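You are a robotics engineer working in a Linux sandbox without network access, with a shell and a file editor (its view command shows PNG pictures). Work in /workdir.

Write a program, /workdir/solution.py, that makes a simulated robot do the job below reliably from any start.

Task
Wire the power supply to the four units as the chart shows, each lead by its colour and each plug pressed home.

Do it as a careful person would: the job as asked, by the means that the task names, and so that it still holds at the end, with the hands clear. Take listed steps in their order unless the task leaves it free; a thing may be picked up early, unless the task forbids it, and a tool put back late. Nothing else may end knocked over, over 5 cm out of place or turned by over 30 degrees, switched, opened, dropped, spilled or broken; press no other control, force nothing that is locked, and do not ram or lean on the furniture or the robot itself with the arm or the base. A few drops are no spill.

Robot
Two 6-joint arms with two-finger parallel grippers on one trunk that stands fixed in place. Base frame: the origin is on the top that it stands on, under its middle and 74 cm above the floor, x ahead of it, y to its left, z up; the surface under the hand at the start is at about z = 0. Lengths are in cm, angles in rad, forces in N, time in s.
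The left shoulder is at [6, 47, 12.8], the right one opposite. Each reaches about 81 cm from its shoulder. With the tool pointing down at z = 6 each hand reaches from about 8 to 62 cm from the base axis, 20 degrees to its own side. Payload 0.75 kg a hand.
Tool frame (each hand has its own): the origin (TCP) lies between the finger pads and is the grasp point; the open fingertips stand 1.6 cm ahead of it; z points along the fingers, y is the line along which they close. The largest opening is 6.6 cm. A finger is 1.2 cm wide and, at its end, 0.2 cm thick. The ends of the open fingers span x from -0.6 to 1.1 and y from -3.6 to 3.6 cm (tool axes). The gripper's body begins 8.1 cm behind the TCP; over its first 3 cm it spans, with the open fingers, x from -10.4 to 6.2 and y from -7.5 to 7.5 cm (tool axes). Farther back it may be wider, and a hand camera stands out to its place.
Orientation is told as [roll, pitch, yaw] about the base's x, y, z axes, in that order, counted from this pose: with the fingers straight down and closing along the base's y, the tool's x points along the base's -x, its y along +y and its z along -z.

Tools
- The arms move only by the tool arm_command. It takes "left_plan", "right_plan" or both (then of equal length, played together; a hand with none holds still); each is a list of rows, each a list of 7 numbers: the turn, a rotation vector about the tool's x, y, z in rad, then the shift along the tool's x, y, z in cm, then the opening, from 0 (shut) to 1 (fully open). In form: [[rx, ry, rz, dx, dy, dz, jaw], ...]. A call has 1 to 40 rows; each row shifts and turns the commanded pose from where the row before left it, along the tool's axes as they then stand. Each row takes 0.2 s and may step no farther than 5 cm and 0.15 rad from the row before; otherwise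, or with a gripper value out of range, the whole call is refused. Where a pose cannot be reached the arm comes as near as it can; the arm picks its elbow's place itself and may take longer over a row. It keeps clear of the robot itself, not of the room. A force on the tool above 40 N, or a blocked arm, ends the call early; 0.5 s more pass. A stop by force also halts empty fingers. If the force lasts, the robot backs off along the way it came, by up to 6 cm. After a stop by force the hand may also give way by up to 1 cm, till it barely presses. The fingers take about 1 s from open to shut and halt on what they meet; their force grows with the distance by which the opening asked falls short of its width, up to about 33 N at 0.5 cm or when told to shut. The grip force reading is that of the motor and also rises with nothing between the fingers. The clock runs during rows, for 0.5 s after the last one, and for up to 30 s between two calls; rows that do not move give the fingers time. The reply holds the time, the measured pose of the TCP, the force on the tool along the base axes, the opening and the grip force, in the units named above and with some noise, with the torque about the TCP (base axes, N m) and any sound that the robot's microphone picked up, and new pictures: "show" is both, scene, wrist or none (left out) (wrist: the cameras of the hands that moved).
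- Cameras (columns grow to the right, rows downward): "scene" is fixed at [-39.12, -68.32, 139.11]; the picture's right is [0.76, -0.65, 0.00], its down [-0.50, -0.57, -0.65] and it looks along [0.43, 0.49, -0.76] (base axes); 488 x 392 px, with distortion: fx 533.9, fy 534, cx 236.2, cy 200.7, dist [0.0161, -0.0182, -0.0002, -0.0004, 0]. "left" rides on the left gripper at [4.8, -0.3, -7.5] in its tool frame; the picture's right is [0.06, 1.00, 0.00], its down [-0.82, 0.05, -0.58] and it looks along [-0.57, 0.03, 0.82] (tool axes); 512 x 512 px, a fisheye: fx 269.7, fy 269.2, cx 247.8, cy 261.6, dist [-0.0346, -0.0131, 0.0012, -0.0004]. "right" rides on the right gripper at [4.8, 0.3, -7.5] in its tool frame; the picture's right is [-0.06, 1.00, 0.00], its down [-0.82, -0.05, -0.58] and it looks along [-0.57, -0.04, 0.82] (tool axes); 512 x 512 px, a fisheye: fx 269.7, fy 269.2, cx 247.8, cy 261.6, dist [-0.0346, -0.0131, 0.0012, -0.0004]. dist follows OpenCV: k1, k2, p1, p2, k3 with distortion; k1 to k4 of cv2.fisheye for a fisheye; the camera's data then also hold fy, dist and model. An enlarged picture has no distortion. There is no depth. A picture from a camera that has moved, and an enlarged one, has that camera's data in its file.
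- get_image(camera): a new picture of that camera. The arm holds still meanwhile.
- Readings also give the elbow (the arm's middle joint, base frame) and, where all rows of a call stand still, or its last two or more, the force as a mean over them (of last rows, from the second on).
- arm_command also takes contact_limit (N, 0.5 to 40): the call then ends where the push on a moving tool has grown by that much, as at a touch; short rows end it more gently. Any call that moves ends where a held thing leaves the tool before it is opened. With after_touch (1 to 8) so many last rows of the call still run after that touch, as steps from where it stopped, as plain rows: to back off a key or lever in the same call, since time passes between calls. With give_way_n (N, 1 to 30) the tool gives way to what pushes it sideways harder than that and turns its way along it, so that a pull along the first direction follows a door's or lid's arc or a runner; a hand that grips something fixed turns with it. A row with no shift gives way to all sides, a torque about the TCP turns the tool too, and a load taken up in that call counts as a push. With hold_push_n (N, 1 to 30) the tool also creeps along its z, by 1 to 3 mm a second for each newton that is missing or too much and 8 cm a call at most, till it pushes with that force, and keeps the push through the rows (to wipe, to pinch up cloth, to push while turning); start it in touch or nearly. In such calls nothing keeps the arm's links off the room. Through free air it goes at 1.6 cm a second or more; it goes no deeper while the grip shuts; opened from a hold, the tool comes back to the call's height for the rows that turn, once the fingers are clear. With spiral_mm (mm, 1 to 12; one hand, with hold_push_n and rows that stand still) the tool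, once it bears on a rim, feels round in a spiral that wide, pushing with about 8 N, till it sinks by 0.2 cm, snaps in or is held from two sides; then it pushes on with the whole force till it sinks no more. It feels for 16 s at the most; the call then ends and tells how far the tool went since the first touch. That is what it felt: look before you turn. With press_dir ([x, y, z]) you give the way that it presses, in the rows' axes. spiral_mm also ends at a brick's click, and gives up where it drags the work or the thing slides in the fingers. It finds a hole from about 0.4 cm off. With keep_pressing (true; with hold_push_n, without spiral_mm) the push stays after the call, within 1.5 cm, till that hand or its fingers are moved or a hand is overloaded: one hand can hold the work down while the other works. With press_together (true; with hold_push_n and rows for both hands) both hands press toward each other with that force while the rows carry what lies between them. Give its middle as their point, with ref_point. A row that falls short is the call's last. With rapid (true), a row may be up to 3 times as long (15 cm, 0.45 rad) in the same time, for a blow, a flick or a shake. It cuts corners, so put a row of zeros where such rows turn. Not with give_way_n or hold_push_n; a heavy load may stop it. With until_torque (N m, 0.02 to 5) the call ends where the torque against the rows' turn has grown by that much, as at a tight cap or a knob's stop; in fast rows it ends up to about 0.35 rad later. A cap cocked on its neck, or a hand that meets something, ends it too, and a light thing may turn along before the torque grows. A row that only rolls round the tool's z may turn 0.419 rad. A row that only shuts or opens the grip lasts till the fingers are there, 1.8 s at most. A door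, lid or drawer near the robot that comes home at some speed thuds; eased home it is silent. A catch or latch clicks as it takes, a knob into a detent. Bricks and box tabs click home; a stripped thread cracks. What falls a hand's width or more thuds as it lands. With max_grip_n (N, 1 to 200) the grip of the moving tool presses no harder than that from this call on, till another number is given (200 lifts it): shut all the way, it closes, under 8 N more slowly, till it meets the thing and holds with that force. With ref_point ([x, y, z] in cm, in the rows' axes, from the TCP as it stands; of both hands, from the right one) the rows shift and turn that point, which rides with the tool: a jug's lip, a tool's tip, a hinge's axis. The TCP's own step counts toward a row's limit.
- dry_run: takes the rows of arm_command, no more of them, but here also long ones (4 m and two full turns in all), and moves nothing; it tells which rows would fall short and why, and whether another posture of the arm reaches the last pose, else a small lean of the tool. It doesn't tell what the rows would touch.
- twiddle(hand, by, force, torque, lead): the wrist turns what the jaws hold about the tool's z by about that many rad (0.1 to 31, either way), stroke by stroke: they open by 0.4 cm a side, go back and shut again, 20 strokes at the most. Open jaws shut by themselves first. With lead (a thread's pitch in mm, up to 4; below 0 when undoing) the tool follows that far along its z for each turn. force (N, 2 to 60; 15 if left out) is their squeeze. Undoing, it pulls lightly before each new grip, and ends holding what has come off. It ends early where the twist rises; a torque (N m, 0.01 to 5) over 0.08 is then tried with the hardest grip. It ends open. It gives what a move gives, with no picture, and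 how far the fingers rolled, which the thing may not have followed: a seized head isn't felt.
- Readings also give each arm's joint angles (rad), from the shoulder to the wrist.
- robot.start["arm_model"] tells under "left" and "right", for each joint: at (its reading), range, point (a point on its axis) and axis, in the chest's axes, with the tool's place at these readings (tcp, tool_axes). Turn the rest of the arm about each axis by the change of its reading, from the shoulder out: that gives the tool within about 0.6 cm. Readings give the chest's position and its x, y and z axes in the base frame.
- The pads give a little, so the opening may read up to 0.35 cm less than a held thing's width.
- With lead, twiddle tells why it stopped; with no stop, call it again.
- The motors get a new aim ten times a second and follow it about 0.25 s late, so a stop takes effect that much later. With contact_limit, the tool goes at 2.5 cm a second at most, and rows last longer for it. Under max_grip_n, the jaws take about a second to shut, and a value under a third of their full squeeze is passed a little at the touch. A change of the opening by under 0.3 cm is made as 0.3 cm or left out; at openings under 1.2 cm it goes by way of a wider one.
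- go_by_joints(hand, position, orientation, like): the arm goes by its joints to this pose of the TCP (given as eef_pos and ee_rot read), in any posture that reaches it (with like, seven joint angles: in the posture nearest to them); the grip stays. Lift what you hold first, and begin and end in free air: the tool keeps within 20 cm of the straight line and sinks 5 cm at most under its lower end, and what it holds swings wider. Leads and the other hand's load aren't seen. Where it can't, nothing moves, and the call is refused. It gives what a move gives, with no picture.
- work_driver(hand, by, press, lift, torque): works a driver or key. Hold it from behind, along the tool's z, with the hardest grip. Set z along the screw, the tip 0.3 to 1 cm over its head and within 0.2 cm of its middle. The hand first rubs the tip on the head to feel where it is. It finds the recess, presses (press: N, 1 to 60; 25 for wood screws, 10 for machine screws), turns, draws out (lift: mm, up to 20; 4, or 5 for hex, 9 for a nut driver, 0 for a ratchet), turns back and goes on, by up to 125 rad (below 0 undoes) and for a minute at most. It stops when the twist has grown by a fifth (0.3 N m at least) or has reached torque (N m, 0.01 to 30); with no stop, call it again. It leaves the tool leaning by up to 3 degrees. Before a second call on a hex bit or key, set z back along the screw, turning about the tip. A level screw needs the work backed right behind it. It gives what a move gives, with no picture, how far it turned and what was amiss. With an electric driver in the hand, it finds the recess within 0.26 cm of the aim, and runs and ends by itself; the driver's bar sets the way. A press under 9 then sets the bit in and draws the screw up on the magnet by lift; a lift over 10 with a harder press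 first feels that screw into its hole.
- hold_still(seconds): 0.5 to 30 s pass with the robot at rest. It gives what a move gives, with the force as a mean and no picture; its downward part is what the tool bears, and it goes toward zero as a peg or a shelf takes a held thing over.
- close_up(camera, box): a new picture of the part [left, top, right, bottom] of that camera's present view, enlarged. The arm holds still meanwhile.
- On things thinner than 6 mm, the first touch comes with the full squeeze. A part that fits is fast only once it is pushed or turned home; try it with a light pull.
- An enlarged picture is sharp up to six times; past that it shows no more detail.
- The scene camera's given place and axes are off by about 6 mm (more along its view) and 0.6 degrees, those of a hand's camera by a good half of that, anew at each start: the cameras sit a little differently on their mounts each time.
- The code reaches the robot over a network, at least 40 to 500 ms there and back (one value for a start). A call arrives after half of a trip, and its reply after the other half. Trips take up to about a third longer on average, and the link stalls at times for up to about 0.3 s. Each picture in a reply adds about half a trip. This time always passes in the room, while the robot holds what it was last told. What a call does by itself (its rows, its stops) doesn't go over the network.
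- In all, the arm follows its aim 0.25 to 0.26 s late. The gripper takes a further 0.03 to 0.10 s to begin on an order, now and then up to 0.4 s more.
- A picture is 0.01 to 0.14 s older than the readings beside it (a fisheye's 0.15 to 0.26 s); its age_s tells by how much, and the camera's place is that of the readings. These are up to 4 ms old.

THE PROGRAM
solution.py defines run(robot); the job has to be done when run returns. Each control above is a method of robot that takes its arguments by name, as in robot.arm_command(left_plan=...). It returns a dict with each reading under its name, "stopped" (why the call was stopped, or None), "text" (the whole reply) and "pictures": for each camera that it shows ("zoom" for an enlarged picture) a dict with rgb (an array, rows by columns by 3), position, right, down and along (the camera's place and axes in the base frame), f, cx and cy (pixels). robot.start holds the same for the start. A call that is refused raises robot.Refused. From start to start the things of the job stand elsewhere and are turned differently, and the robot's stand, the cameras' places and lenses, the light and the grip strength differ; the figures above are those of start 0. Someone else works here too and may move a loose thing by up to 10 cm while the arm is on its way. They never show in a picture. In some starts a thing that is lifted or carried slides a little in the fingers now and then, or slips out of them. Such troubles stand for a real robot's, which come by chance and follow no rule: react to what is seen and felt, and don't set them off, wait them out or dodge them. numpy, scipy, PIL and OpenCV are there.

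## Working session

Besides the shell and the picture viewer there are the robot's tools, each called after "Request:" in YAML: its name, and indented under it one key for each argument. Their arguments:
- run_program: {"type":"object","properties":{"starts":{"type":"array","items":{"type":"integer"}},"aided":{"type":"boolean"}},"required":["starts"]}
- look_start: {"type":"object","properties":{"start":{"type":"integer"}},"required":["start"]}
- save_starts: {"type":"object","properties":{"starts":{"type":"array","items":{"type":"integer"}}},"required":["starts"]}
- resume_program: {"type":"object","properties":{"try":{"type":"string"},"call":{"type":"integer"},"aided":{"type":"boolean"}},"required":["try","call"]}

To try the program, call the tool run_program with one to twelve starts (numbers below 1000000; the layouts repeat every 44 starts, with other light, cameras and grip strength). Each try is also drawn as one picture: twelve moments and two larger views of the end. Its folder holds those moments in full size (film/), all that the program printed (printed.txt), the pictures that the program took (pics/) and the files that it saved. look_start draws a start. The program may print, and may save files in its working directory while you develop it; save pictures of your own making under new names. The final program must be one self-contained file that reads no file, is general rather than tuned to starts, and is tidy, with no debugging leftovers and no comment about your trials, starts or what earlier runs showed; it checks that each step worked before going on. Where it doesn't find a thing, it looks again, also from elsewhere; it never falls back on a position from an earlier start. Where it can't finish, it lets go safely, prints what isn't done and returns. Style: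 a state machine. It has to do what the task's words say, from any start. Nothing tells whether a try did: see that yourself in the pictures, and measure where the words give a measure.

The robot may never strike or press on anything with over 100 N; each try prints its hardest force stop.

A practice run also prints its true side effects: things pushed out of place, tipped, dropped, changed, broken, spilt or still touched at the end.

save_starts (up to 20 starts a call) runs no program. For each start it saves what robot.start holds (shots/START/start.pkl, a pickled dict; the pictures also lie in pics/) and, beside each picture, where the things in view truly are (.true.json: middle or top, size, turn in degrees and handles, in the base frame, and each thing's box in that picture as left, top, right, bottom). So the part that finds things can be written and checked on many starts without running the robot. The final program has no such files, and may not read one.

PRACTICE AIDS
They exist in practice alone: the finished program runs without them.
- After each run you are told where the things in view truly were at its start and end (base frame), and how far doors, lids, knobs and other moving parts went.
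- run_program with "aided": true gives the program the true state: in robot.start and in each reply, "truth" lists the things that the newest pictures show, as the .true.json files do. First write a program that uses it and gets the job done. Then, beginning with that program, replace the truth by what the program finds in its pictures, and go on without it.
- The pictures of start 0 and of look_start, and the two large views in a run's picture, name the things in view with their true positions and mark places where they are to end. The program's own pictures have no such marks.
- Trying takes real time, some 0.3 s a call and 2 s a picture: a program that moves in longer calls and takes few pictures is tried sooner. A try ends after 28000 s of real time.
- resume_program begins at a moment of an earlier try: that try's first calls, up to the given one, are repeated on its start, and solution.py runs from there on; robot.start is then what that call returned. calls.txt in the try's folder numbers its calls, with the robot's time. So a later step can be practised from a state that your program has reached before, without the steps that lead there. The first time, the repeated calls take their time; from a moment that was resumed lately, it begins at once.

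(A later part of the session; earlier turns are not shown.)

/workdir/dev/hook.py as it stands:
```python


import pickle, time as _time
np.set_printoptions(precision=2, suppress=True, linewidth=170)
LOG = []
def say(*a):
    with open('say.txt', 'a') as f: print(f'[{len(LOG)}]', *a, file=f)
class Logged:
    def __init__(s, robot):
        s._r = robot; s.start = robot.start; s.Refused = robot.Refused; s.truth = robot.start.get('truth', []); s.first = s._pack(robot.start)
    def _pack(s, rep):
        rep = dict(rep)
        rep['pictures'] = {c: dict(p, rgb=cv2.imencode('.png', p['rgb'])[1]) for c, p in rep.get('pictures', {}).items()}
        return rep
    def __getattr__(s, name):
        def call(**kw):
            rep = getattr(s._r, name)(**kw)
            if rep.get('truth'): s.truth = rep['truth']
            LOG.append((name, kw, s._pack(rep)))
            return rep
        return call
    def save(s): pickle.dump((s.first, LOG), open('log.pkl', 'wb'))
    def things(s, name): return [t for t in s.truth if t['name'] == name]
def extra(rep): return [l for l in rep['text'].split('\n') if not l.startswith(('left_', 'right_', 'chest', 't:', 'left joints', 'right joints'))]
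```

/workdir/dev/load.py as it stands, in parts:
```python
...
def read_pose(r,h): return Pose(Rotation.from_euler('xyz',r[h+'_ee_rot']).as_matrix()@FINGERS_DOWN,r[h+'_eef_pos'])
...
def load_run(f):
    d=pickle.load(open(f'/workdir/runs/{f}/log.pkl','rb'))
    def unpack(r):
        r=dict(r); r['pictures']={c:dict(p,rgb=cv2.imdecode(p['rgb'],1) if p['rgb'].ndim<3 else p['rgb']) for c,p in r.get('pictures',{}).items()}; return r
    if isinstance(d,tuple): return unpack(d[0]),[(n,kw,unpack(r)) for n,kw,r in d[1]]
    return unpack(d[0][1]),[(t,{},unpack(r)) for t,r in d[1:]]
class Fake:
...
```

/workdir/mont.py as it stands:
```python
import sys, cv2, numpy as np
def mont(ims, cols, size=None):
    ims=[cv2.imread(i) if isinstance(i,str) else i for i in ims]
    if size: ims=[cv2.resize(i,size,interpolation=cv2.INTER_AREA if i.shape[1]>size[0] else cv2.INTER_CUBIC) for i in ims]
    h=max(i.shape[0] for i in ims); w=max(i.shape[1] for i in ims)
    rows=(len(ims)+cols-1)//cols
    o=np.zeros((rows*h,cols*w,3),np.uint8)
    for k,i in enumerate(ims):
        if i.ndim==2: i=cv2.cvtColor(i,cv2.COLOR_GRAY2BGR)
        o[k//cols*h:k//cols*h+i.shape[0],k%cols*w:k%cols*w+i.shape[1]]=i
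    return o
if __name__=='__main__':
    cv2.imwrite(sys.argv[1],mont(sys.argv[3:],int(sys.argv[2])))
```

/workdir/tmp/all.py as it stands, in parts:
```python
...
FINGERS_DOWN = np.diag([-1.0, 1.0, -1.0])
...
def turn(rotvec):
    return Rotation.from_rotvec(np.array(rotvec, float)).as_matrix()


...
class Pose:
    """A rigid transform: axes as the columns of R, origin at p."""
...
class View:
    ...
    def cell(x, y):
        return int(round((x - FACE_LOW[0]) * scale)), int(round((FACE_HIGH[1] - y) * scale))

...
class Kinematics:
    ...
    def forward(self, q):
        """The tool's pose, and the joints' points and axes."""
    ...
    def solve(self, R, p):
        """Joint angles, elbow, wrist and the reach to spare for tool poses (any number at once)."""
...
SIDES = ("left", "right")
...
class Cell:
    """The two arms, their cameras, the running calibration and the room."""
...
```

View /workdir/tmp/m.png

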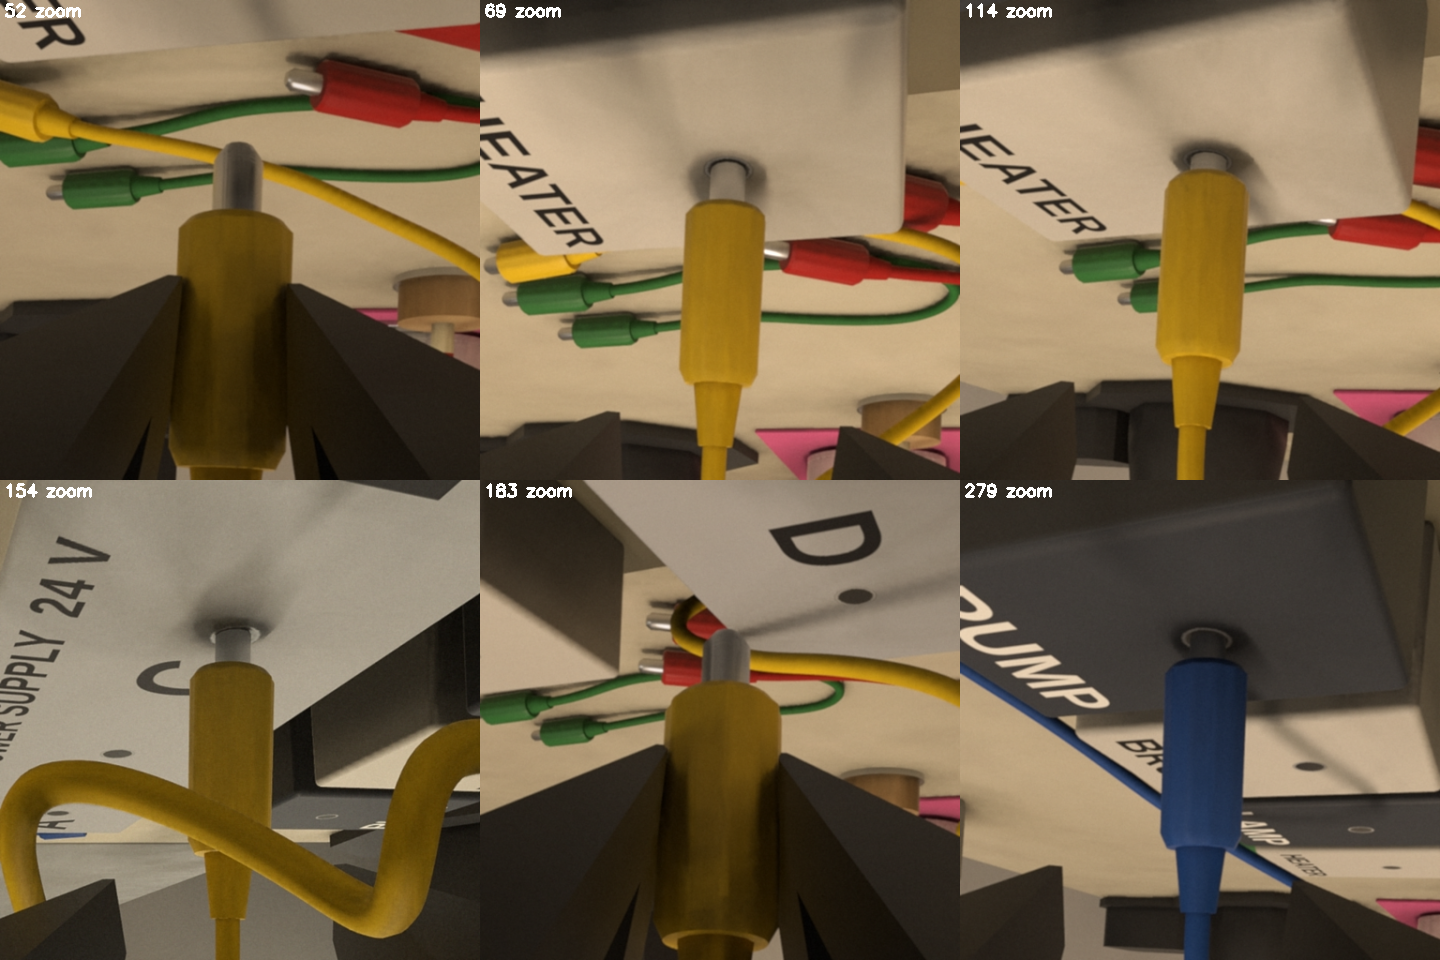

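View /workdir/runs/016_start15/film.png

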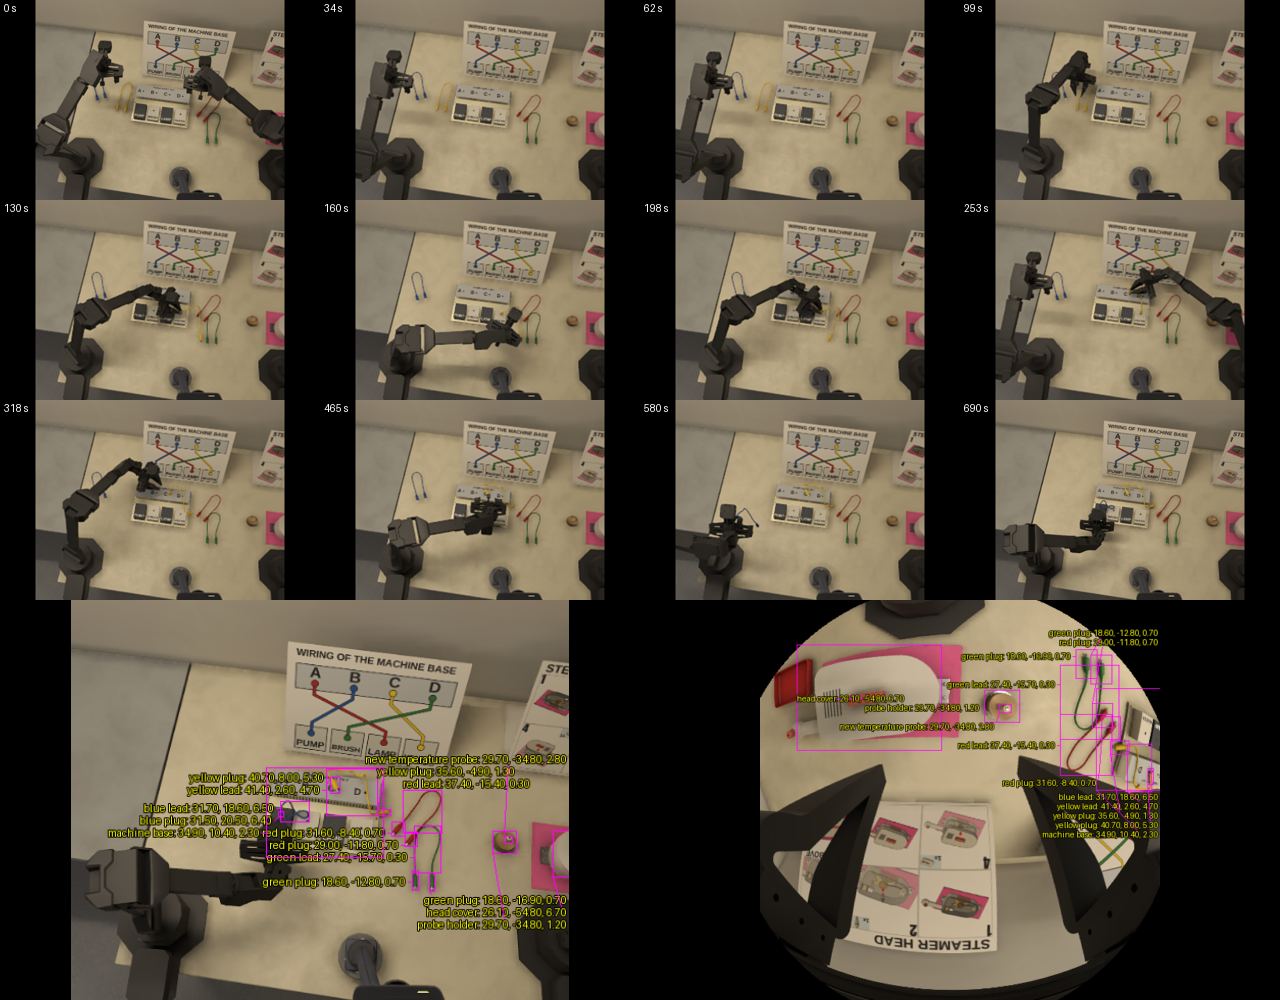

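```bash
cd /workdir && cut -c1-200 runs/016_start15/say.txt | tail -n 42 | grep -vE "note (red|green)|look (left|right)|loose " | cut -c1-170; python - <<'E'
exec(open('/workdir/dev/load.py').read())
d=pickle.load(open('/workdir/runs/016_start15/log.pkl','rb'))[1]
for i in (195,196,197,319,320): print(i,d[i-1][0],{k:v for k,v in d[i-1][1].items() if 'plan' not in k},[l for l in d[i-1][2]['text'].split('\n') if not l.startswith(('right_','chest','left_j','left j','right j'))])
print(d[278][2]['truth'][:6])
E
```

```text
[329]   note blue ['[30.47 21.33  7.87] ax[ 0.27 -0.05 -0.96] s0.97', '[26.06 25.94  1.44] ax[-0.7   0.36 -0.62] s0.96'] 2 TRUE [31.0, 20.6, 6.7] y55 t12 [25.5, 26.0, 1.5
[329]   note yellow ['[40.98  8.02  5.41] ax[-0.91 -0.39  0.1 ] s0.95'] 0 TRUE [35.6, -4.9, 1.3] y15 t62 [40.7, 8.0, 5.3] y-61 t90
[333]   note blue ['[26.01 25.99  1.5 ] ax[-0.7   0.37 -0.61] s0.98'] 1 TRUE [31.0, 20.6, 6.7] y55 t12 [25.5, 26.0, 1.5] y144 t55
[333]   note yellow ['[40.62  8.61  6.04] ax[-0.71 -0.66 -0.24] s0.96'] 1 TRUE [35.6, -4.9, 1.3] y15 t62 [40.7, 8.0, 5.3] y-61 t90
[333] == make_plan blue t=641 wall=1578
[333] plan left 52 cost 5.3 [26.01 25.99  1.5 ] PUMP
[333] == pick blue t=641 wall=1578
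[346]     grip 0.0 1.14 [26.15 25.8   2.47]
[347]   picked 1.12 [0.06 0.01 1.11] ax[0.82 0.   0.57] s0.97
[347] == carry blue t=661 wall=1619
[350]   landing [array([18.7 , 28.34,  0.  ])]
[350] == insert blue t=670 wall=1660
[354]   held [0.06 0.02 1.04] ax[ 0.82 -0.02  0.57] s0.87 change 0.09 world [32.08 20.27  9.77] ax[-0.01 -0.04 -1.  ] s0.87 TRUE [28.3, 25.5, 1.7] y53 t46 [31.5, 20.5, 9.
[355]     nudge [-0.06  0.12 -1.31] tip [ 0.11 -0.03  1.41] F [ 0.9 -1.   4.7] 1.12
[356]     nudge [-0.08  0.03 -0.61] tip [-0.05  0.11  0.88] F [ 1.4 -1.5  4.6] 1.12
[357]     nudge [ 0.04 -0.09 -0.44] tip [-0.02  0.1   0.39] F [-0.2 -1.1  4.2] 1.12
[358]     nudge [ 0.01 -0.07 -0.15] tip [-0.02  0.08  0.12] F [-1.7  1.9  3.2] 1.12
[359]     nudge [ 0.01 -0.06  0.06] tip [-0.09  0.04  0.04] F [-0.5  2.7  3.2] 1.12
[360]     nudge [ 0.07 -0.03  0.08] tip [-0.1   0.03  0.04] F [-1.6  4.9  2. ] 1.12
[361]     nudge [ 0.06 -0.02 -0.4 ] tip [-0.12 -0.02 -0.15] F [-5.5  1.7  7.6] 1.17
[362]     nudge [ 0.07  0.01 -0.4 ] tip [-0.13 -0.08 -0.38] F [-9.2  4.5 12. ] 1.17
[363]     nudge [ 0.08  0.05 -0.4 ] tip [ 0.06 -0.08 -0.57] F [-10.8   7.7  18.4] 1.17
[363]   pressed 0.57
[363] == release blue t=684 wall=1715
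[364]     relax [] [31.24 20.36  7.  ] [-3.7  2.3  9.5]
[365]     grip 2.6 2.55 [31.25 20.39  7.01]
[368]   inspect PUMP [32.04 20.45  6.39] ax[-0.    0.04 -1.  ] s0.86 depth 0.51 TRUE [28.4, 25.4, 1.8] y22 t41 [31.5, 20.5, 6.4] y169 t3
[368] == choose_lead blue t=689 wall=1735
[368] snaps [(30, 0), (69, 0), (114, 1), (154, 1), (233, 1), (238, 1), (242, 1), (279, 1), (324, 1), (368, 2)] wall 1735
195 arm_command {'hold_push_n': 16.0, 'spiral_mm': 4, 'press_dir': [0.8061691424068823, 0.01008990419570516, 0.5915991106013214]} ['t: 365.5', 'left_eef_pos: [40.81, 7.94, 8.05]', 'left_ee_rot: [-0.067, -0.971, -2.003]', 'left_contact_force: [-16.1, 18.6, 15.0]', 'left_mean force: [-0.4, 2.78, 11.37]', 'left_moment: [0.25, 0.16, 0.01]', 'left_opening: 1.17', 'left_gripper_force: 33.6', 'left_elbow: [25.8, 35.6, 33.1]', 'the left tool went since the first touch: [0.12, 0.22, -0.27]']
196 arm_command {'contact_limit': 0.5} ['t: 366.8', 'left_eef_pos: [40.81, 7.94, 8.04]', 'left_ee_rot: [-0.065, -0.971, -2.007]', 'left_contact_force: [0.3, -0.3, -1.0]', 'left_moment: [0.07, 0.01, -0.15]', 'left_opening: 1.17', 'left_gripper_force: 33.3', 'left_elbow: [25.8, 35.6, 33.1]', "stopped in row 2 (left hand): the force on the tool changed by as much as was asked; the commanded pose now lies on the row's line, as far along as the tool got"]
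197 arm_command {} ['t: 368.8', 'left_eef_pos: [40.71, 8.04, 10.9]', 'left_ee_rot: [-0.103, -0.969, -1.972]', 'left_contact_force: [1.2, -1.1, -8.0]', 'left_moment: [-0.1, -0.11, 0.26]', 'left_opening: 1.17', 'left_gripper_force: 32.8', 'left_elbow: [25.1, 35.99, 33.99]']
319 arm_command {'hold_push_n': 16.0, 'spiral_mm': 4, 'press_dir': [0.6910456233858973, -0.006821019152650115, 0.7227789565952484]} ['t: 618.2', 'left_eef_pos: [30.62, 21.65, 7.51]', 'left_ee_rot: [0.021, -0.796, 0.002]', 'left_contact_force: [0.3, -0.4, 14.1]', 'left_mean force: [-0.55, 0.11, 11.91]', 'left_moment: [-0.07, -0.1, -0.23]', 'left_opening: 1.17', 'left_gripper_force: 32.5', 'left_elbow: [8.51, 40.89, 42.7]', 'the left tool went since the first touch: [-0.86, 0.13, -0.53]']
320 arm_command {'contact_limit': 0.5} ['t: 619.5', 'left_eef_pos: [30.61, 21.64, 7.51]', 'left_ee_rot: [0.019, -0.796, 0.004]', 'left_contact_force: [1.2, 0.0, -0.8]', 'left_moment: [-0.26, 0.17, -0.1]', 'left_opening: 1.17', 'left_gripper_force: 33.2', 'left_elbow: [8.51, 40.89, 42.7]', "stopped in row 2 (left hand): the force on the tool changed by as much as was asked; the commanded pose now lies on the row's line, as far along as the tool got"]
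[{'name': 'red lead', 'centre': [37.4, -15.4, 0.3], 'corners': [[30.8, -13.1, 0.7], [40.9, -19.5, 0.2], [42.5, -17.1, 0.2], [33.3, -9.8, 0.7]], 'top_z': 0.7}, {'name': 'red plug', 'centre': [31.6, -8.4, 0.7], 'size': [1.3, 1.3, 4.6], 'yaw': 53.0, 'tilt': 90, 'foot_top_z': [0.0, 1.3]}, {'name': 'red plug', 'centre': [29.0, -11.8, 0.7], 'size': [1.3, 1.3, 4.6], 'yaw': 53.0, 'tilt': 90, 'foot_top_z': [0.0, 1.3]}, {'name': 'blue lead', 'centre': [28.7, 14.1, 6.9], 'corners': [[22.4, 18.1, 2.1], [28.1, 9.6, 6.0], [31.6, 10.6, 8.0], [31.6, 20.3, 8.7]], 'top_z': 10.8}, {'name': 'blue plug', 'centre': [31.5, 20.5, 6.5], 'size': [1.3, 1.3, 4.6], 'yaw': -23.0, 'tilt': 4, 'foot_top_z': [4.1, 8.8]}, {'name': 'blue plug', 'centre': [21.2, 19.8, 1.1], 'size': [1.3, 1.3, 4.6], 'yaw': 49.0, 'tilt': 65, 'foot_top_z': [-0.7, 2.9]}]
```

```bash
cd /workdir && cat > dev/t_stiff.py <<'E'
exec(open('/workdir/dev/load.py').read())
def aims_of(f,upto=10**9):
    first,log=load_run(f); cell=Cell(Fake(first)); aim={s:read_pose(first,s) for s in SIDES}; out=[]
    for i,(n,kw,r) in enumerate(log[:upto]):
        for s in SIDES:
            if s+'_plan' in kw:
                if 'hold_push_n' in kw or r['stopped']: aim[s]=None
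                if aim[s] is None: continue
                for row in kw[s+'_plan']: aim[s]=aim[s]@Pose(turn(row[:3]),row[3:6])
                K=cell.calibration.kinematics[s]; rd=read_pose(r,s)
                qa=K.solve(aim[s].R,aim[s].p)[0]; q=K.solve(rd.R,rd.p)[0]; _,pts,ax=K.forward(q)
                F=np.array(r[s+'_contact_force']); M=np.array(r[s+'_moment'])
                tau=np.cross(ax,rd.p-pts)@F/100+ax@M
                out.append((i+1,s,qa-q,tau,q,F))
            if n=='go_by_joints' and kw['hand']==s: aim[s]=Pose(Rotation.from_euler('xyz',kw['orientation']).as_matrix()@FINGERS_DOWN,kw['position'])
    return out
if __name__=='__main__':
  for f in sys.argv[1:]:
    out=aims_of(f)
    for s in SIDES:
        o=[x for x in out if x[1]==s]
        if len(o)<8: continue
        dq=np.array([x[2] for x in o]); tau=np.array([x[3] for x in o]); print(f,s,len(o))
        for j in range(6):
            A=np.c_[-tau[:,j],np.ones(len(o))]; c=np.linalg.lstsq(A,dq[:,j],rcond=None)[0]
            print(f'  j{j} compliance {1000*c[0]:.1f} mrad/Nm  offs {1000*c[1]:.1f} resid {1000*np.std(dq[:,j]-A@c):.1f}  dq range {1000*dq[:,j].min():.0f} {1000*dq[:,j].max():.0f} tau range {tau[:,j].min():.2f} {tau[:,j].max():.2f}')
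    for x in out:
        if 52<x[0]<66 or 98<x[0]<111 or 135<x[0]<151: print(x[0],(1000*x[2]).round(),x[3],(1000*(x[4]-prev)).round() if x[0] not in(53,99,136) else x[4],x[5])
        prev=x[4]
E
python dev/t_stiff.py 016_start15
```

```text
016_start15 left 176
  j0 compliance 1.1 mrad/Nm  offs 0.4 resid 4.0  dq range -8 11 tau range -2.22 2.26
  j1 compliance 3.7 mrad/Nm  offs -6.6 resid 8.9  dq range -34 28 tau range -8.88 3.29
  j2 compliance 3.0 mrad/Nm  offs -0.9 resid 7.7  dq range -22 29 tau range -4.97 4.43
  j3 compliance -2.7 mrad/Nm  offs 4.9 resid 8.0  dq range -14 24 tau range -0.94 1.88
  j4 compliance 1.1 mrad/Nm  offs -1.8 resid 6.4  dq range -30 13 tau range -2.69 4.11
  j5 compliance 51.1 mrad/Nm  offs -3.3 resid 7.7  dq range -38 14 tau range -0.12 0.27
016_start15 right 39
  j0 compliance 1.3 mrad/Nm  offs -1.2 resid 7.0  dq range -21 15 tau range -3.44 3.94
  j1 compliance 3.4 mrad/Nm  offs -0.7 resid 8.7  dq range -33 29 tau range -10.26 3.30
  j2 compliance 3.5 mrad/Nm  offs 3.1 resid 8.0  dq range -24 26 tau range -4.68 4.43
  j3 compliance 5.8 mrad/Nm  offs 1.2 resid 6.8  dq range -19 13 tau range -0.85 2.33
  j4 compliance 0.5 mrad/Nm  offs -2.6 resid 7.8  dq range -21 16 tau range -4.25 4.26
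  j5 compliance 132.4 mrad/Nm  offs -2.0 resid 9.8  dq range -40 21 tau range -0.09 0.25
53 [-4.  6.  5. 15.  1. -4.] [-0.18 -1.78 -1.54  0.47  0.14 -0.07] [ 0.77  0.4   1.75  1.18  0.94 -1.86] [ 1.4 -0.8  3.7]
54 [-4.  3.  4. 12.  1. -6.] [ 0.51 -1.2  -0.3   0.08  0.67 -0.09] [ -1.  17.   2.  13.  -5. -17.] [-1.2  1.2  2.7]
55 [-2.  4.  6. 12.  0. -4.] [-0.22 -1.65 -1.38  0.39  0.16 -0.05] [ -3.   5.  -1.   3.  -0. -10.] [ 1.4 -0.6  3.5]
56 [-0.  3.  8. 14. -0. -6.] [-0.2  -2.04 -1.73  0.49  0.17 -0.09] [-0.  3.  0.  3. -3. -4.] [ 1.6 -0.9  4.2]
57 [ 2.  2.  7. 12.  2. -4.] [-0.62 -1.74 -1.77  0.5  -0.06 -0.04] [-0.  0.  6.  6. -5. -6.] [ 2.6 -1.2  3.6]
58 [ 3.  1.  6. 10.  4. -1.] [-0.8  -1.27 -1.43  0.33 -0.14 -0.03] [ 1. -0.  3.  3. -4. -3.] [ 2.8 -0.8  2.7]
59 [  3.   4.  10.  16.  -1. -11.] [-0.27 -2.14 -0.39 -0.    0.74 -0.06] [ 2.  5. -0.  2.  0. -3.] [-1.1  3.9  4.9]
60 [  3.   9.   9.  12.  -1. -13.] [-0.74 -4.15 -2.09  0.67  0.8   0.03] [  0.   2.   5.  13.  -4. -11.] [0.6 3.  9.1]
61 [  2.  11.  11.   5.  -4. -13.] [-0.31 -5.23 -2.49  0.89  1.1   0.02] [  1.   5.   1.  14.   0. -13.] [-0.7  3.3 11.3]
62 [ -0.  16.  15.   4.  -8. -16.] [-0.15 -6.13 -2.54  1.    1.43  0.05] [ -1.   2.   1.   9.   1. -12.] [-2.1  4.8 13.2]
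63 [ -3.  23.  15.  -5.  -8. -13.] [-0.56 -7.53 -4.59  1.69  1.09  0.02] [ -0.  -1.   6.  16.  -1. -18.] [ 0.9  1.4 15.7]
64 [ -7.  28.  16. -10.  -8. -12.] [-0.38 -8.68 -4.97  1.88  1.54  0.02] [ -1.   1.   4.  13.  -0. -17.] [ 0.1  2.4 18.2]
65 [-0.  0. -0.  1.  1. -5.] [-0.28 -1.19 -1.    0.31  0.05 -0.06] [ 0. -0.  0. -1. -1.  5.] [ 1.  -0.3  2.3]
99 [-5.  4.  9. 14. -1. -9.] [ 0.28 -1.38 -1.05  0.41  0.24 -0.04] [ 0.74  0.5   1.6   1.14  1.15 -1.93] [ 0.5 -1.1  3. ]
100 [ -3.   4.  11.  16.  -3. -10.] [-0.26 -1.53 -1.19  0.4   0.17 -0.04] [ -3.  12.   5.   6.  -5. -19.] [ 1.4 -0.5  3.3]
101 [ -2.   3.  14.  17.  -4. -12.] [ 0.2  -2.11 -1.5   0.67  0.37 -0.02] [ 0.  8.  1.  4. -4. -9.] [ 0.7 -1.1  4.5]
102 [ -2.   2.  15.  16.  -2. -11.] [-0.58 -1.8  -1.41  0.46  0.18 -0.02] [ 0.  3.  4.  4. -5. -8.] [ 2.1 -0.3  3.9]
103 [ -1.   0.  17.  17.  -3. -12.] [ 0.35 -1.7  -1.24  0.46  0.33 -0.07] [0. 0. 0. 0. 0. 0.] [ 0.5 -1.2  3.6]
104 [ -0.  -1.  18.  17.  -5. -12.] [-0.49 -1.9  -1.36  0.48  0.22 -0.04] [-0.  1.  2.  1. -0. -3.] [1.6 0.  4. ]
105 [  2.   4.  13.  12.  -5. -11.] [-0.22 -2.94 -1.93  0.8   0.46 -0.03] [ -2.   2.   8.  10.  -4. -11.] [ 1.2 -0.3  6.2]
106 [  4.   9.  13.  12.  -8. -17.] [-0.24 -3.97 -1.59  0.66  0.88  0.06] [-1.  3.  2.  5. -2. -3.] [-1.1  2.9  8.6]
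107 [  7.  13.  14.  13. -14. -26.] [-0.56 -6.22 -1.73  0.77  1.78  0.14] [-2.  4.  1.  4.  2. -1.] [-3.1  7.5 13.8]
108 [  8.  20.  12.  11. -18. -35.] [-1.46 -7.11 -1.95  0.81  2.    0.23] [-0.  2.  3.  7. -1. -1.] [-2.3  9.8 16. ]
109 [ 10.  26.  11.   6. -23. -38.] [-0.8  -8.48 -2.13  1.06  2.8   0.27] [-1.  2.  1.  9.  1. -5.] [-4.3 11.1 19.2]
110 [-0. -1.  2.  3. -1. -6.] [-0.56 -1.36 -0.59  0.25  0.15  0.02] [ 0.  1. -2. -3.  1.  6.] [0.2 1.5 2.8]
136 [-2.  7.  8.  4. -0. -5.] [-0.1  -2.86 -1.95  0.78  0.07 -0.01] [ 0.7   0.81  1.08  1.2   1.1  -1.77] [1.7 1.3 4.9]
137 [-1.  7.  7.  3. -3. -2.] [-0.72 -2.75 -2.06  0.74 -0.14  0.  ] [  2.   4.  18.  12.  -8. -25.] [3.  1.4 4.7]
138 [-2. 10.  5.  3. -1. -4.] [-0.93 -2.4  -1.9   0.65 -0.23 -0.03] [ 3.  4.  4.  4. -6. -6.] [3.3 1.3 4. ]
139 [-3.  7.  8.  5. -2. -8.] [ 0.73 -2.09 -0.72  0.34  0.79 -0.  ] [ 0.  7. -3. -0.  1. -1.] [-1.9 -1.4  3.8]
140 [-4.  7.  3.  5. -1. -6.] [ 1.57 -1.63  0.54 -0.02  1.71  0.01] [ 0.  1.  3.  0. -0. -2.] [-6.3 -5.2  3.3]
141 [-6.  7. -4.  1.  3. -1.] [ 2.78 -0.74  2.48 -0.57  2.92  0.06] [-0.  2.  1.  1. -1. -1.] [-12.8 -10.6   2.2]
142 [-6. 13. -6. -1.  2. -4.] [ 2.91 -2.42  1.26 -0.16  2.79 -0.  ] [-1.  2.  0.  5. -1. -5.] [-12.   -9.2   4.9]
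143 [ -6.  16.  -3.   0.  -1. -11.] [ 1.65 -3.05  0.8  -0.16  2.44  0.03] [-1.  5. -3.  2.  1. -0.] [-10.4 -10.1   6. ]
144 [ -6.  19.  -2.  -5.  -3. -16.] [ 1.81 -4.7   0.21  0.2   2.82  0.05] [-0.  4.  1.  9. -0. -4.] [-11.9 -11.6   8.8]
145 [ -8.  18.   7.  -5. -11. -27.] [ 3.02 -4.79  1.23 -0.07  4.01  0.1 ] [ 0.  7. -7.  4.  6.  1.] [-16.7 -15.4   9.5]
146 [-10.  21.  10. -10. -14. -28.] [ 2.14 -7.05 -0.95  0.85  3.24  0.15] [-1.  3. -1.  8.  3. -8.] [-12.7 -12.   12.9]
147 [-13.  22.  18. -13. -18. -36.] [ 2.29 -7.56 -0.24  0.6   4.26  0.16] [-0.  5. -5.  7.  5. -3.] [-16.2 -16.9  14.2]
148 [-17.  26.  21. -15. -19. -36.] [ 0.44 -9.14 -3.64  1.89  1.81  0.24] [ -0.   2.  -0.   6.   2. -11.] [-5.6 -6.4 15.9]
149 [-21.  29.  26. -18. -21. -40.] [ -0.26 -10.26  -4.68   2.33   1.47   0.25] [-1.  2. -1.  6.  3. -8.] [-3.4 -5.2 17.6]
150 [  1.  -4.  10.   5.  -8. -13.] [ 1.91 -0.33  2.58 -0.83  2.8   0.05] [ -1.   4. -10.  -5.   8.  13.] [-11.6 -11.6   1.7]
```

```bash
cd /workdir && ls && wc -l src/* dev/* && cat build.sh && cat src/00* 2>/dev/null; cat src/10_geometry* src/20_view*
```

```text
build.sh
dev
mont.py
pics
runs
shots
solution.py
src
start0
tmp
truth.py
    92 src/10_geometry.py
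   122 src/20_view.py
   180 src/30_base.py
    58 src/35_chart.py
   191 src/40_plug.py
    57 src/50_kinematics.py
    71 src/55_calibration.py
   103 src/60_room.py
   201 src/65_planner.py
   122 src/67_tactics.py
   142 src/70_arm.py
   107 src/75_cell.py
   396 src/80_job.py
    14 dev/common.py
    26 dev/e1.py
    15 dev/e10.py
    20 dev/e11.py
    28 dev/e2.py
    17 dev/e3.py
     8 dev/e4.py
    22 dev/e5.py
    11 dev/e6.py
    45 dev/e7.py
    19 dev/e8.py
     9 dev/e9.py
     9 dev/geo.py
    24 dev/hook.py
    55 dev/lib0.py
    37 dev/load.py
    10 dev/pics.py
    22 dev/t_base.py
    27 dev/t_cal.py
    26 dev/t_chart.py
    27 dev/t_col.py
    10 dev/t_dim.py
    26 dev/t_feas.py
    27 dev/t_fing.py
    14 dev/t_map.py
    19 dev/t_plug.py
    11 dev/t_seek.py
    16 dev/t_slack.py
    29 dev/t_stiff.py
    27 dev/t_tac.py
    15 dev/t_x.py
    80 dev/trace.py
  2587 total
#!/bin/bash
# build.sh [python lines]  -> traced dev build;  build.sh final -> clean build
cd /workdir
if [ "$1" = final ]; then cat src/*.py > solution.py; else cat src/*.py dev/hook.py dev/trace.py > solution.py; for l in "$@"; do echo "$l" >> solution.py; done; fi
python -m pyflakes solution.py 2>/dev/null | head; python -c "import ast;ast.parse(open('solution.py').read())"
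"""Wires the power supply to the four units as the chart shows. Lengths are in cm, angles in rad."""
import copy
import itertools
from collections import Counter, namedtuple
from enum import Enum, auto

import cv2
import numpy as np
from PIL import Image, ImageDraw, ImageFont
from scipy import ndimage
from scipy.linalg import block_diag
from scipy.optimize import least_squares
from scipy.spatial.distance import cdist
from scipy.spatial.transform import Rotation

# ---------------------------------------------------------------- geometry

UP = np.array([0.0, 0.0, 1.0])
FINGERS_DOWN = np.diag([-1.0, 1.0, -1.0])
rad = np.radians
norm = np.linalg.norm


def unit(v):
    v = np.asarray(v, float)
    return v / (norm(v, axis=-1, keepdims=True) + 1e-12)


def turn(rotvec):
    return Rotation.from_rotvec(np.array(rotvec, float)).as_matrix()


def rotvec_of(R):
    return Rotation.from_matrix(R).as_rotvec()


def turns_about(axis, angles):
    return Rotation.from_rotvec(np.multiply.outer(angles, axis)).as_matrix()


def level(heading):
    """The horizontal direction with that heading."""
    return np.stack([np.cos(heading), np.sin(heading), 0 * heading], axis=-1)


def angle_between(a, b):
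    return np.arccos(np.clip(np.sum(unit(a) * unit(b), axis=-1), -1, 1))


def turn_onto(a, b):
    """The smallest rotation that takes direction a to direction b."""
    return turn(unit(np.cross(a, b)) * angle_between(a, b))


def across(axis):
    """Two unit vectors square to axis and to each other."""
    u = unit(np.cross(axis, UP if abs(axis[2]) < 0.9 else [1.0, 0.0, 0.0]))
    return u, np.cross(axis, u)


def tool_axes(yaw, pitch=0.0):
    """Tool axes turned by yaw; a positive pitch points the fingers toward the camera's side."""
    return turn(UP * yaw) @ turn([0, pitch, 0]) @ FINGERS_DOWN


class Pose:
    """A rigid transform: axes as the columns of R, origin at p."""

    def __init__(self, R=np.eye(3), p=(0, 0, 0)):
        self.R, self.p = np.array(R, float), np.array(p, float)

    def __matmul__(self, other):
        return Pose(self.R @ other.R, self.R @ other.p + self.p)

    def __call__(self, points):
        return np.asarray(points, float) @ self.R.T + self.p

    def local(self, points):
        return (np.asarray(points, float) - self.p) @ self.R

    def inverse(self):
        return Pose(self.R.T, -self.R.T @ self.p)

    def shifted(self, shift):
        return Pose(self.R, self.p + shift)

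    def nudged(self, x):
        """Shifted by x[:3] and turned about its own origin by x[3:], both in outer axes."""
        return Pose(turn(x[3:]) @ self.R, self.p + x[:3])

    def offset_to(self, other):
        return np.r_[other.p - self.p, rotvec_of(other.R @ self.R.T)]


# ---------------------------------------------------------------- pictures

# Corners of one finger: x, distance from its pad's plane, z (tool axes).
FINGER_HULL = np.array([(-0.6, -0.03, 1.65), (0.8, -0.03, 1.65), (0.8, 0.2, 1.65), (-0.6, 0.2, 1.65),
                        (2.35, 0.45, -4.3), (2.4, 2.55, -4.3), (-2.8, 0.45, -4.6), (2.2, 2.9, -5.0),
                        (-2.0, 0.7, -7.2), (1.8, 0.7, -7.2), (1.8, 2.9, -7.2)])

# Each lead's colour as (red minus green, yellow minus blue) once the light's tint is taken out.
HUES = {"red": (0.66, 0.34), "blue": (-0.2, -0.58), "yellow": (0.13, 0.72), "green": (-0.42, 0.13)}


class View:
    """One picture with its lens and the best estimate of where it was taken from."""

    def __init__(self, picture, mount=None, opening=0.0, light=None):
        self.rgb = np.ascontiguousarray(picture["rgb"], np.uint8)
        self.size = np.array(self.rgb.shape[1::-1])
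        self.focal = np.array([picture["f"], picture.get("fy", picture["f"])], float)
        self.centre = np.array([picture["cx"], picture["cy"]], float)
        self.fisheye = picture.get("model") == "fisheye"
        self.dist = np.array(picture.get("dist", np.zeros(4)), float)
        axes = np.column_stack([picture["right"], picture["down"], picture["along"]])
        self.pose = Pose(Rotation.from_matrix(axes).as_matrix(), picture["position"])
        self.free = np.ones(self.rgb.shape[:2], np.uint8)
        if self.fisheye:
            rows, cols = np.indices(self.free.shape)
            self.free[np.hypot(cols - self.centre[0], rows - self.centre[1]) > 1.02 * self.focal[0]] = 0
        if mount is not None:
            self._mask_gripper(mount, opening)
        self.light = self._light() if light is None else light
        self.marks = 0
        self._outlines = {}

    def _light(self):
        """The colour of the picture's bright parts."""
        value = self.rgb.max(axis=2)
        white = np.percentile(value, 90)
        bright = self.rgb[value >= 0.5 * white] + 1.0
        return np.median(bright / bright.mean(axis=1, keepdims=True), axis=0) * (white + 1)

    def colour_depth(self, colour):
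        """For each pixel, how many pixels it lies inside (above 0) or outside a patch of that colour."""
        if colour not in self._outlines:
            tinted = cv2.GaussianBlur(self.rgb.astype(np.float32), (0, 0), 0.6 if self.fisheye else 1.0) / self.light
            r, g, b = np.moveaxis(tinted / (tinted.max(axis=2, keepdims=True) + 0.05), 2, 0)
            hue = complex(*HUES[colour])
            ratio = ((r - g) + 1j * ((r + g) / 2 - b)) / hue
            share = ratio.real - 2 * np.maximum(np.abs(ratio.imag) - 0.16, 0)
            share = cv2.resize(share.astype(np.float32), None, fx=2, fy=2)
            inside = (share > 0.52).astype(np.uint8)
            inside = cv2.morphologyEx(inside, cv2.MORPH_OPEN, np.ones((3, 3), np.uint8))
            holes, count = ndimage.label(inside == 0)
            inside[(np.bincount(holes.ravel()) < 60)[holes]] = 1
            depth = np.where(inside, cv2.distanceTransform(inside, cv2.DIST_L2, 5) - 0.5,
                             0.5 - np.minimum(cv2.distanceTransform(1 - inside, cv2.DIST_L2, 5), 400))
            self._outlines[colour] = cv2.resize(depth / 2, tuple(self.size), interpolation=cv2.INTER_AREA)
        return self._outlines[colour]

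    def blobs(self, colour, least=1.5):
        """The thickest places of the patches of that colour: pixels and radii in pixels."""
        depth = cv2.GaussianBlur(self.colour_depth(colour), (0, 0), 0.7)
        rows, cols = np.nonzero((depth >= least) & (depth >= ndimage.maximum_filter(depth, 5)) & (self.free > 0))
        found = np.zeros((0, 3))
        for spot in sorted(zip(cols, rows, depth[rows, cols] + 0.5), key=lambda spot: -spot[2]):
            if np.all(norm(found[:, :2] - spot[:2], axis=1) > 2.5 * found[:, 2]):
                found = np.vstack([found, spot])
        return found[:, :2], found[:, 2]

    def _bend(self, r):
        """Radius in the picture, in focal lengths, of a ray's angle (fisheye) or tangent (otherwise)."""
        k, r2 = self.dist, r * r
        if self.fisheye:
            return r * (1 + r2 * (k[0] + r2 * (k[1] + r2 * (k[2] + r2 * k[3]))))
        r2 = np.minimum(r2, 1.0)
        return r * (1 + r2 * (k[0] + r2 * k[1]))

    def pixels_of_local(self, c):
        side = np.hypot(c[..., 0], c[..., 1]) + 1e-9
        if self.fisheye:
            r = self._bend(np.minimum(np.arctan2(side, c[..., 2]), 1.5))
        else:
            r = self._bend(side / np.maximum(c[..., 2], 1e-2))
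        return c[..., :2] * (r / side)[..., None] * self.focal + self.centre

    def pixels(self, points, pose=None):
        return self.pixels_of_local((pose or self.pose).local(points))

    def rays(self, pixels):
        xy = (np.asarray(pixels, float) - self.centre) / self.focal
        bent = norm(xy, axis=-1) + 1e-9
        r = bent.copy()
        for _ in range(6):
            r = np.minimum(r + bent - self._bend(r), 1.5 if self.fisheye else np.inf)
        angle = r if self.fisheye else np.arctan(r)
        local = np.concatenate([xy * (np.sin(angle) / bent)[..., None], np.cos(angle)[..., None]], axis=-1)
        return local @ self.pose.R.T

    def on_plane(self, pixels, height):
        rays = self.rays(pixels)
        return self.pose.p + rays * ((height - self.pose.p[2]) / np.minimum(rays[..., 2:], -1e-3))

    def sample(self, image, pixels, outside=0):
        uv = np.asarray(pixels, np.float32)
        grid = uv if uv.ndim == 3 else uv.reshape(-1, 1, 2)
        values = cv2.remap(image, grid, None, cv2.INTER_LINEAR, borderValue=outside)
        return values.reshape(uv.shape[:-1] + image.shape[2:])

    def shows(self, points):
        """Whether the points fall inside the picture and clear of the gripper."""
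        return self.sample(self.free, self.pixels(np.atleast_2d(points))) > 0

    def _mask_gripper(self, mount, opening):
        for side in (-1, 1):
            corners = (FINGER_HULL + [0, opening / 2, 0]) * [1, side, 1]
            for a, b, c in itertools.combinations(mount.local(corners), 3):
                outline = np.concatenate([np.linspace(p, q, 8) for p, q in ((a, b), (b, c), (c, a))])
                outline = outline[outline[:, 2] > 0.3]
                if len(outline) > 2:
                    polygon = np.clip(self.pixels_of_local(outline), -9000, 9000)
                    cv2.fillPoly(self.free, [np.round(polygon).astype(np.int32)], 0)
```

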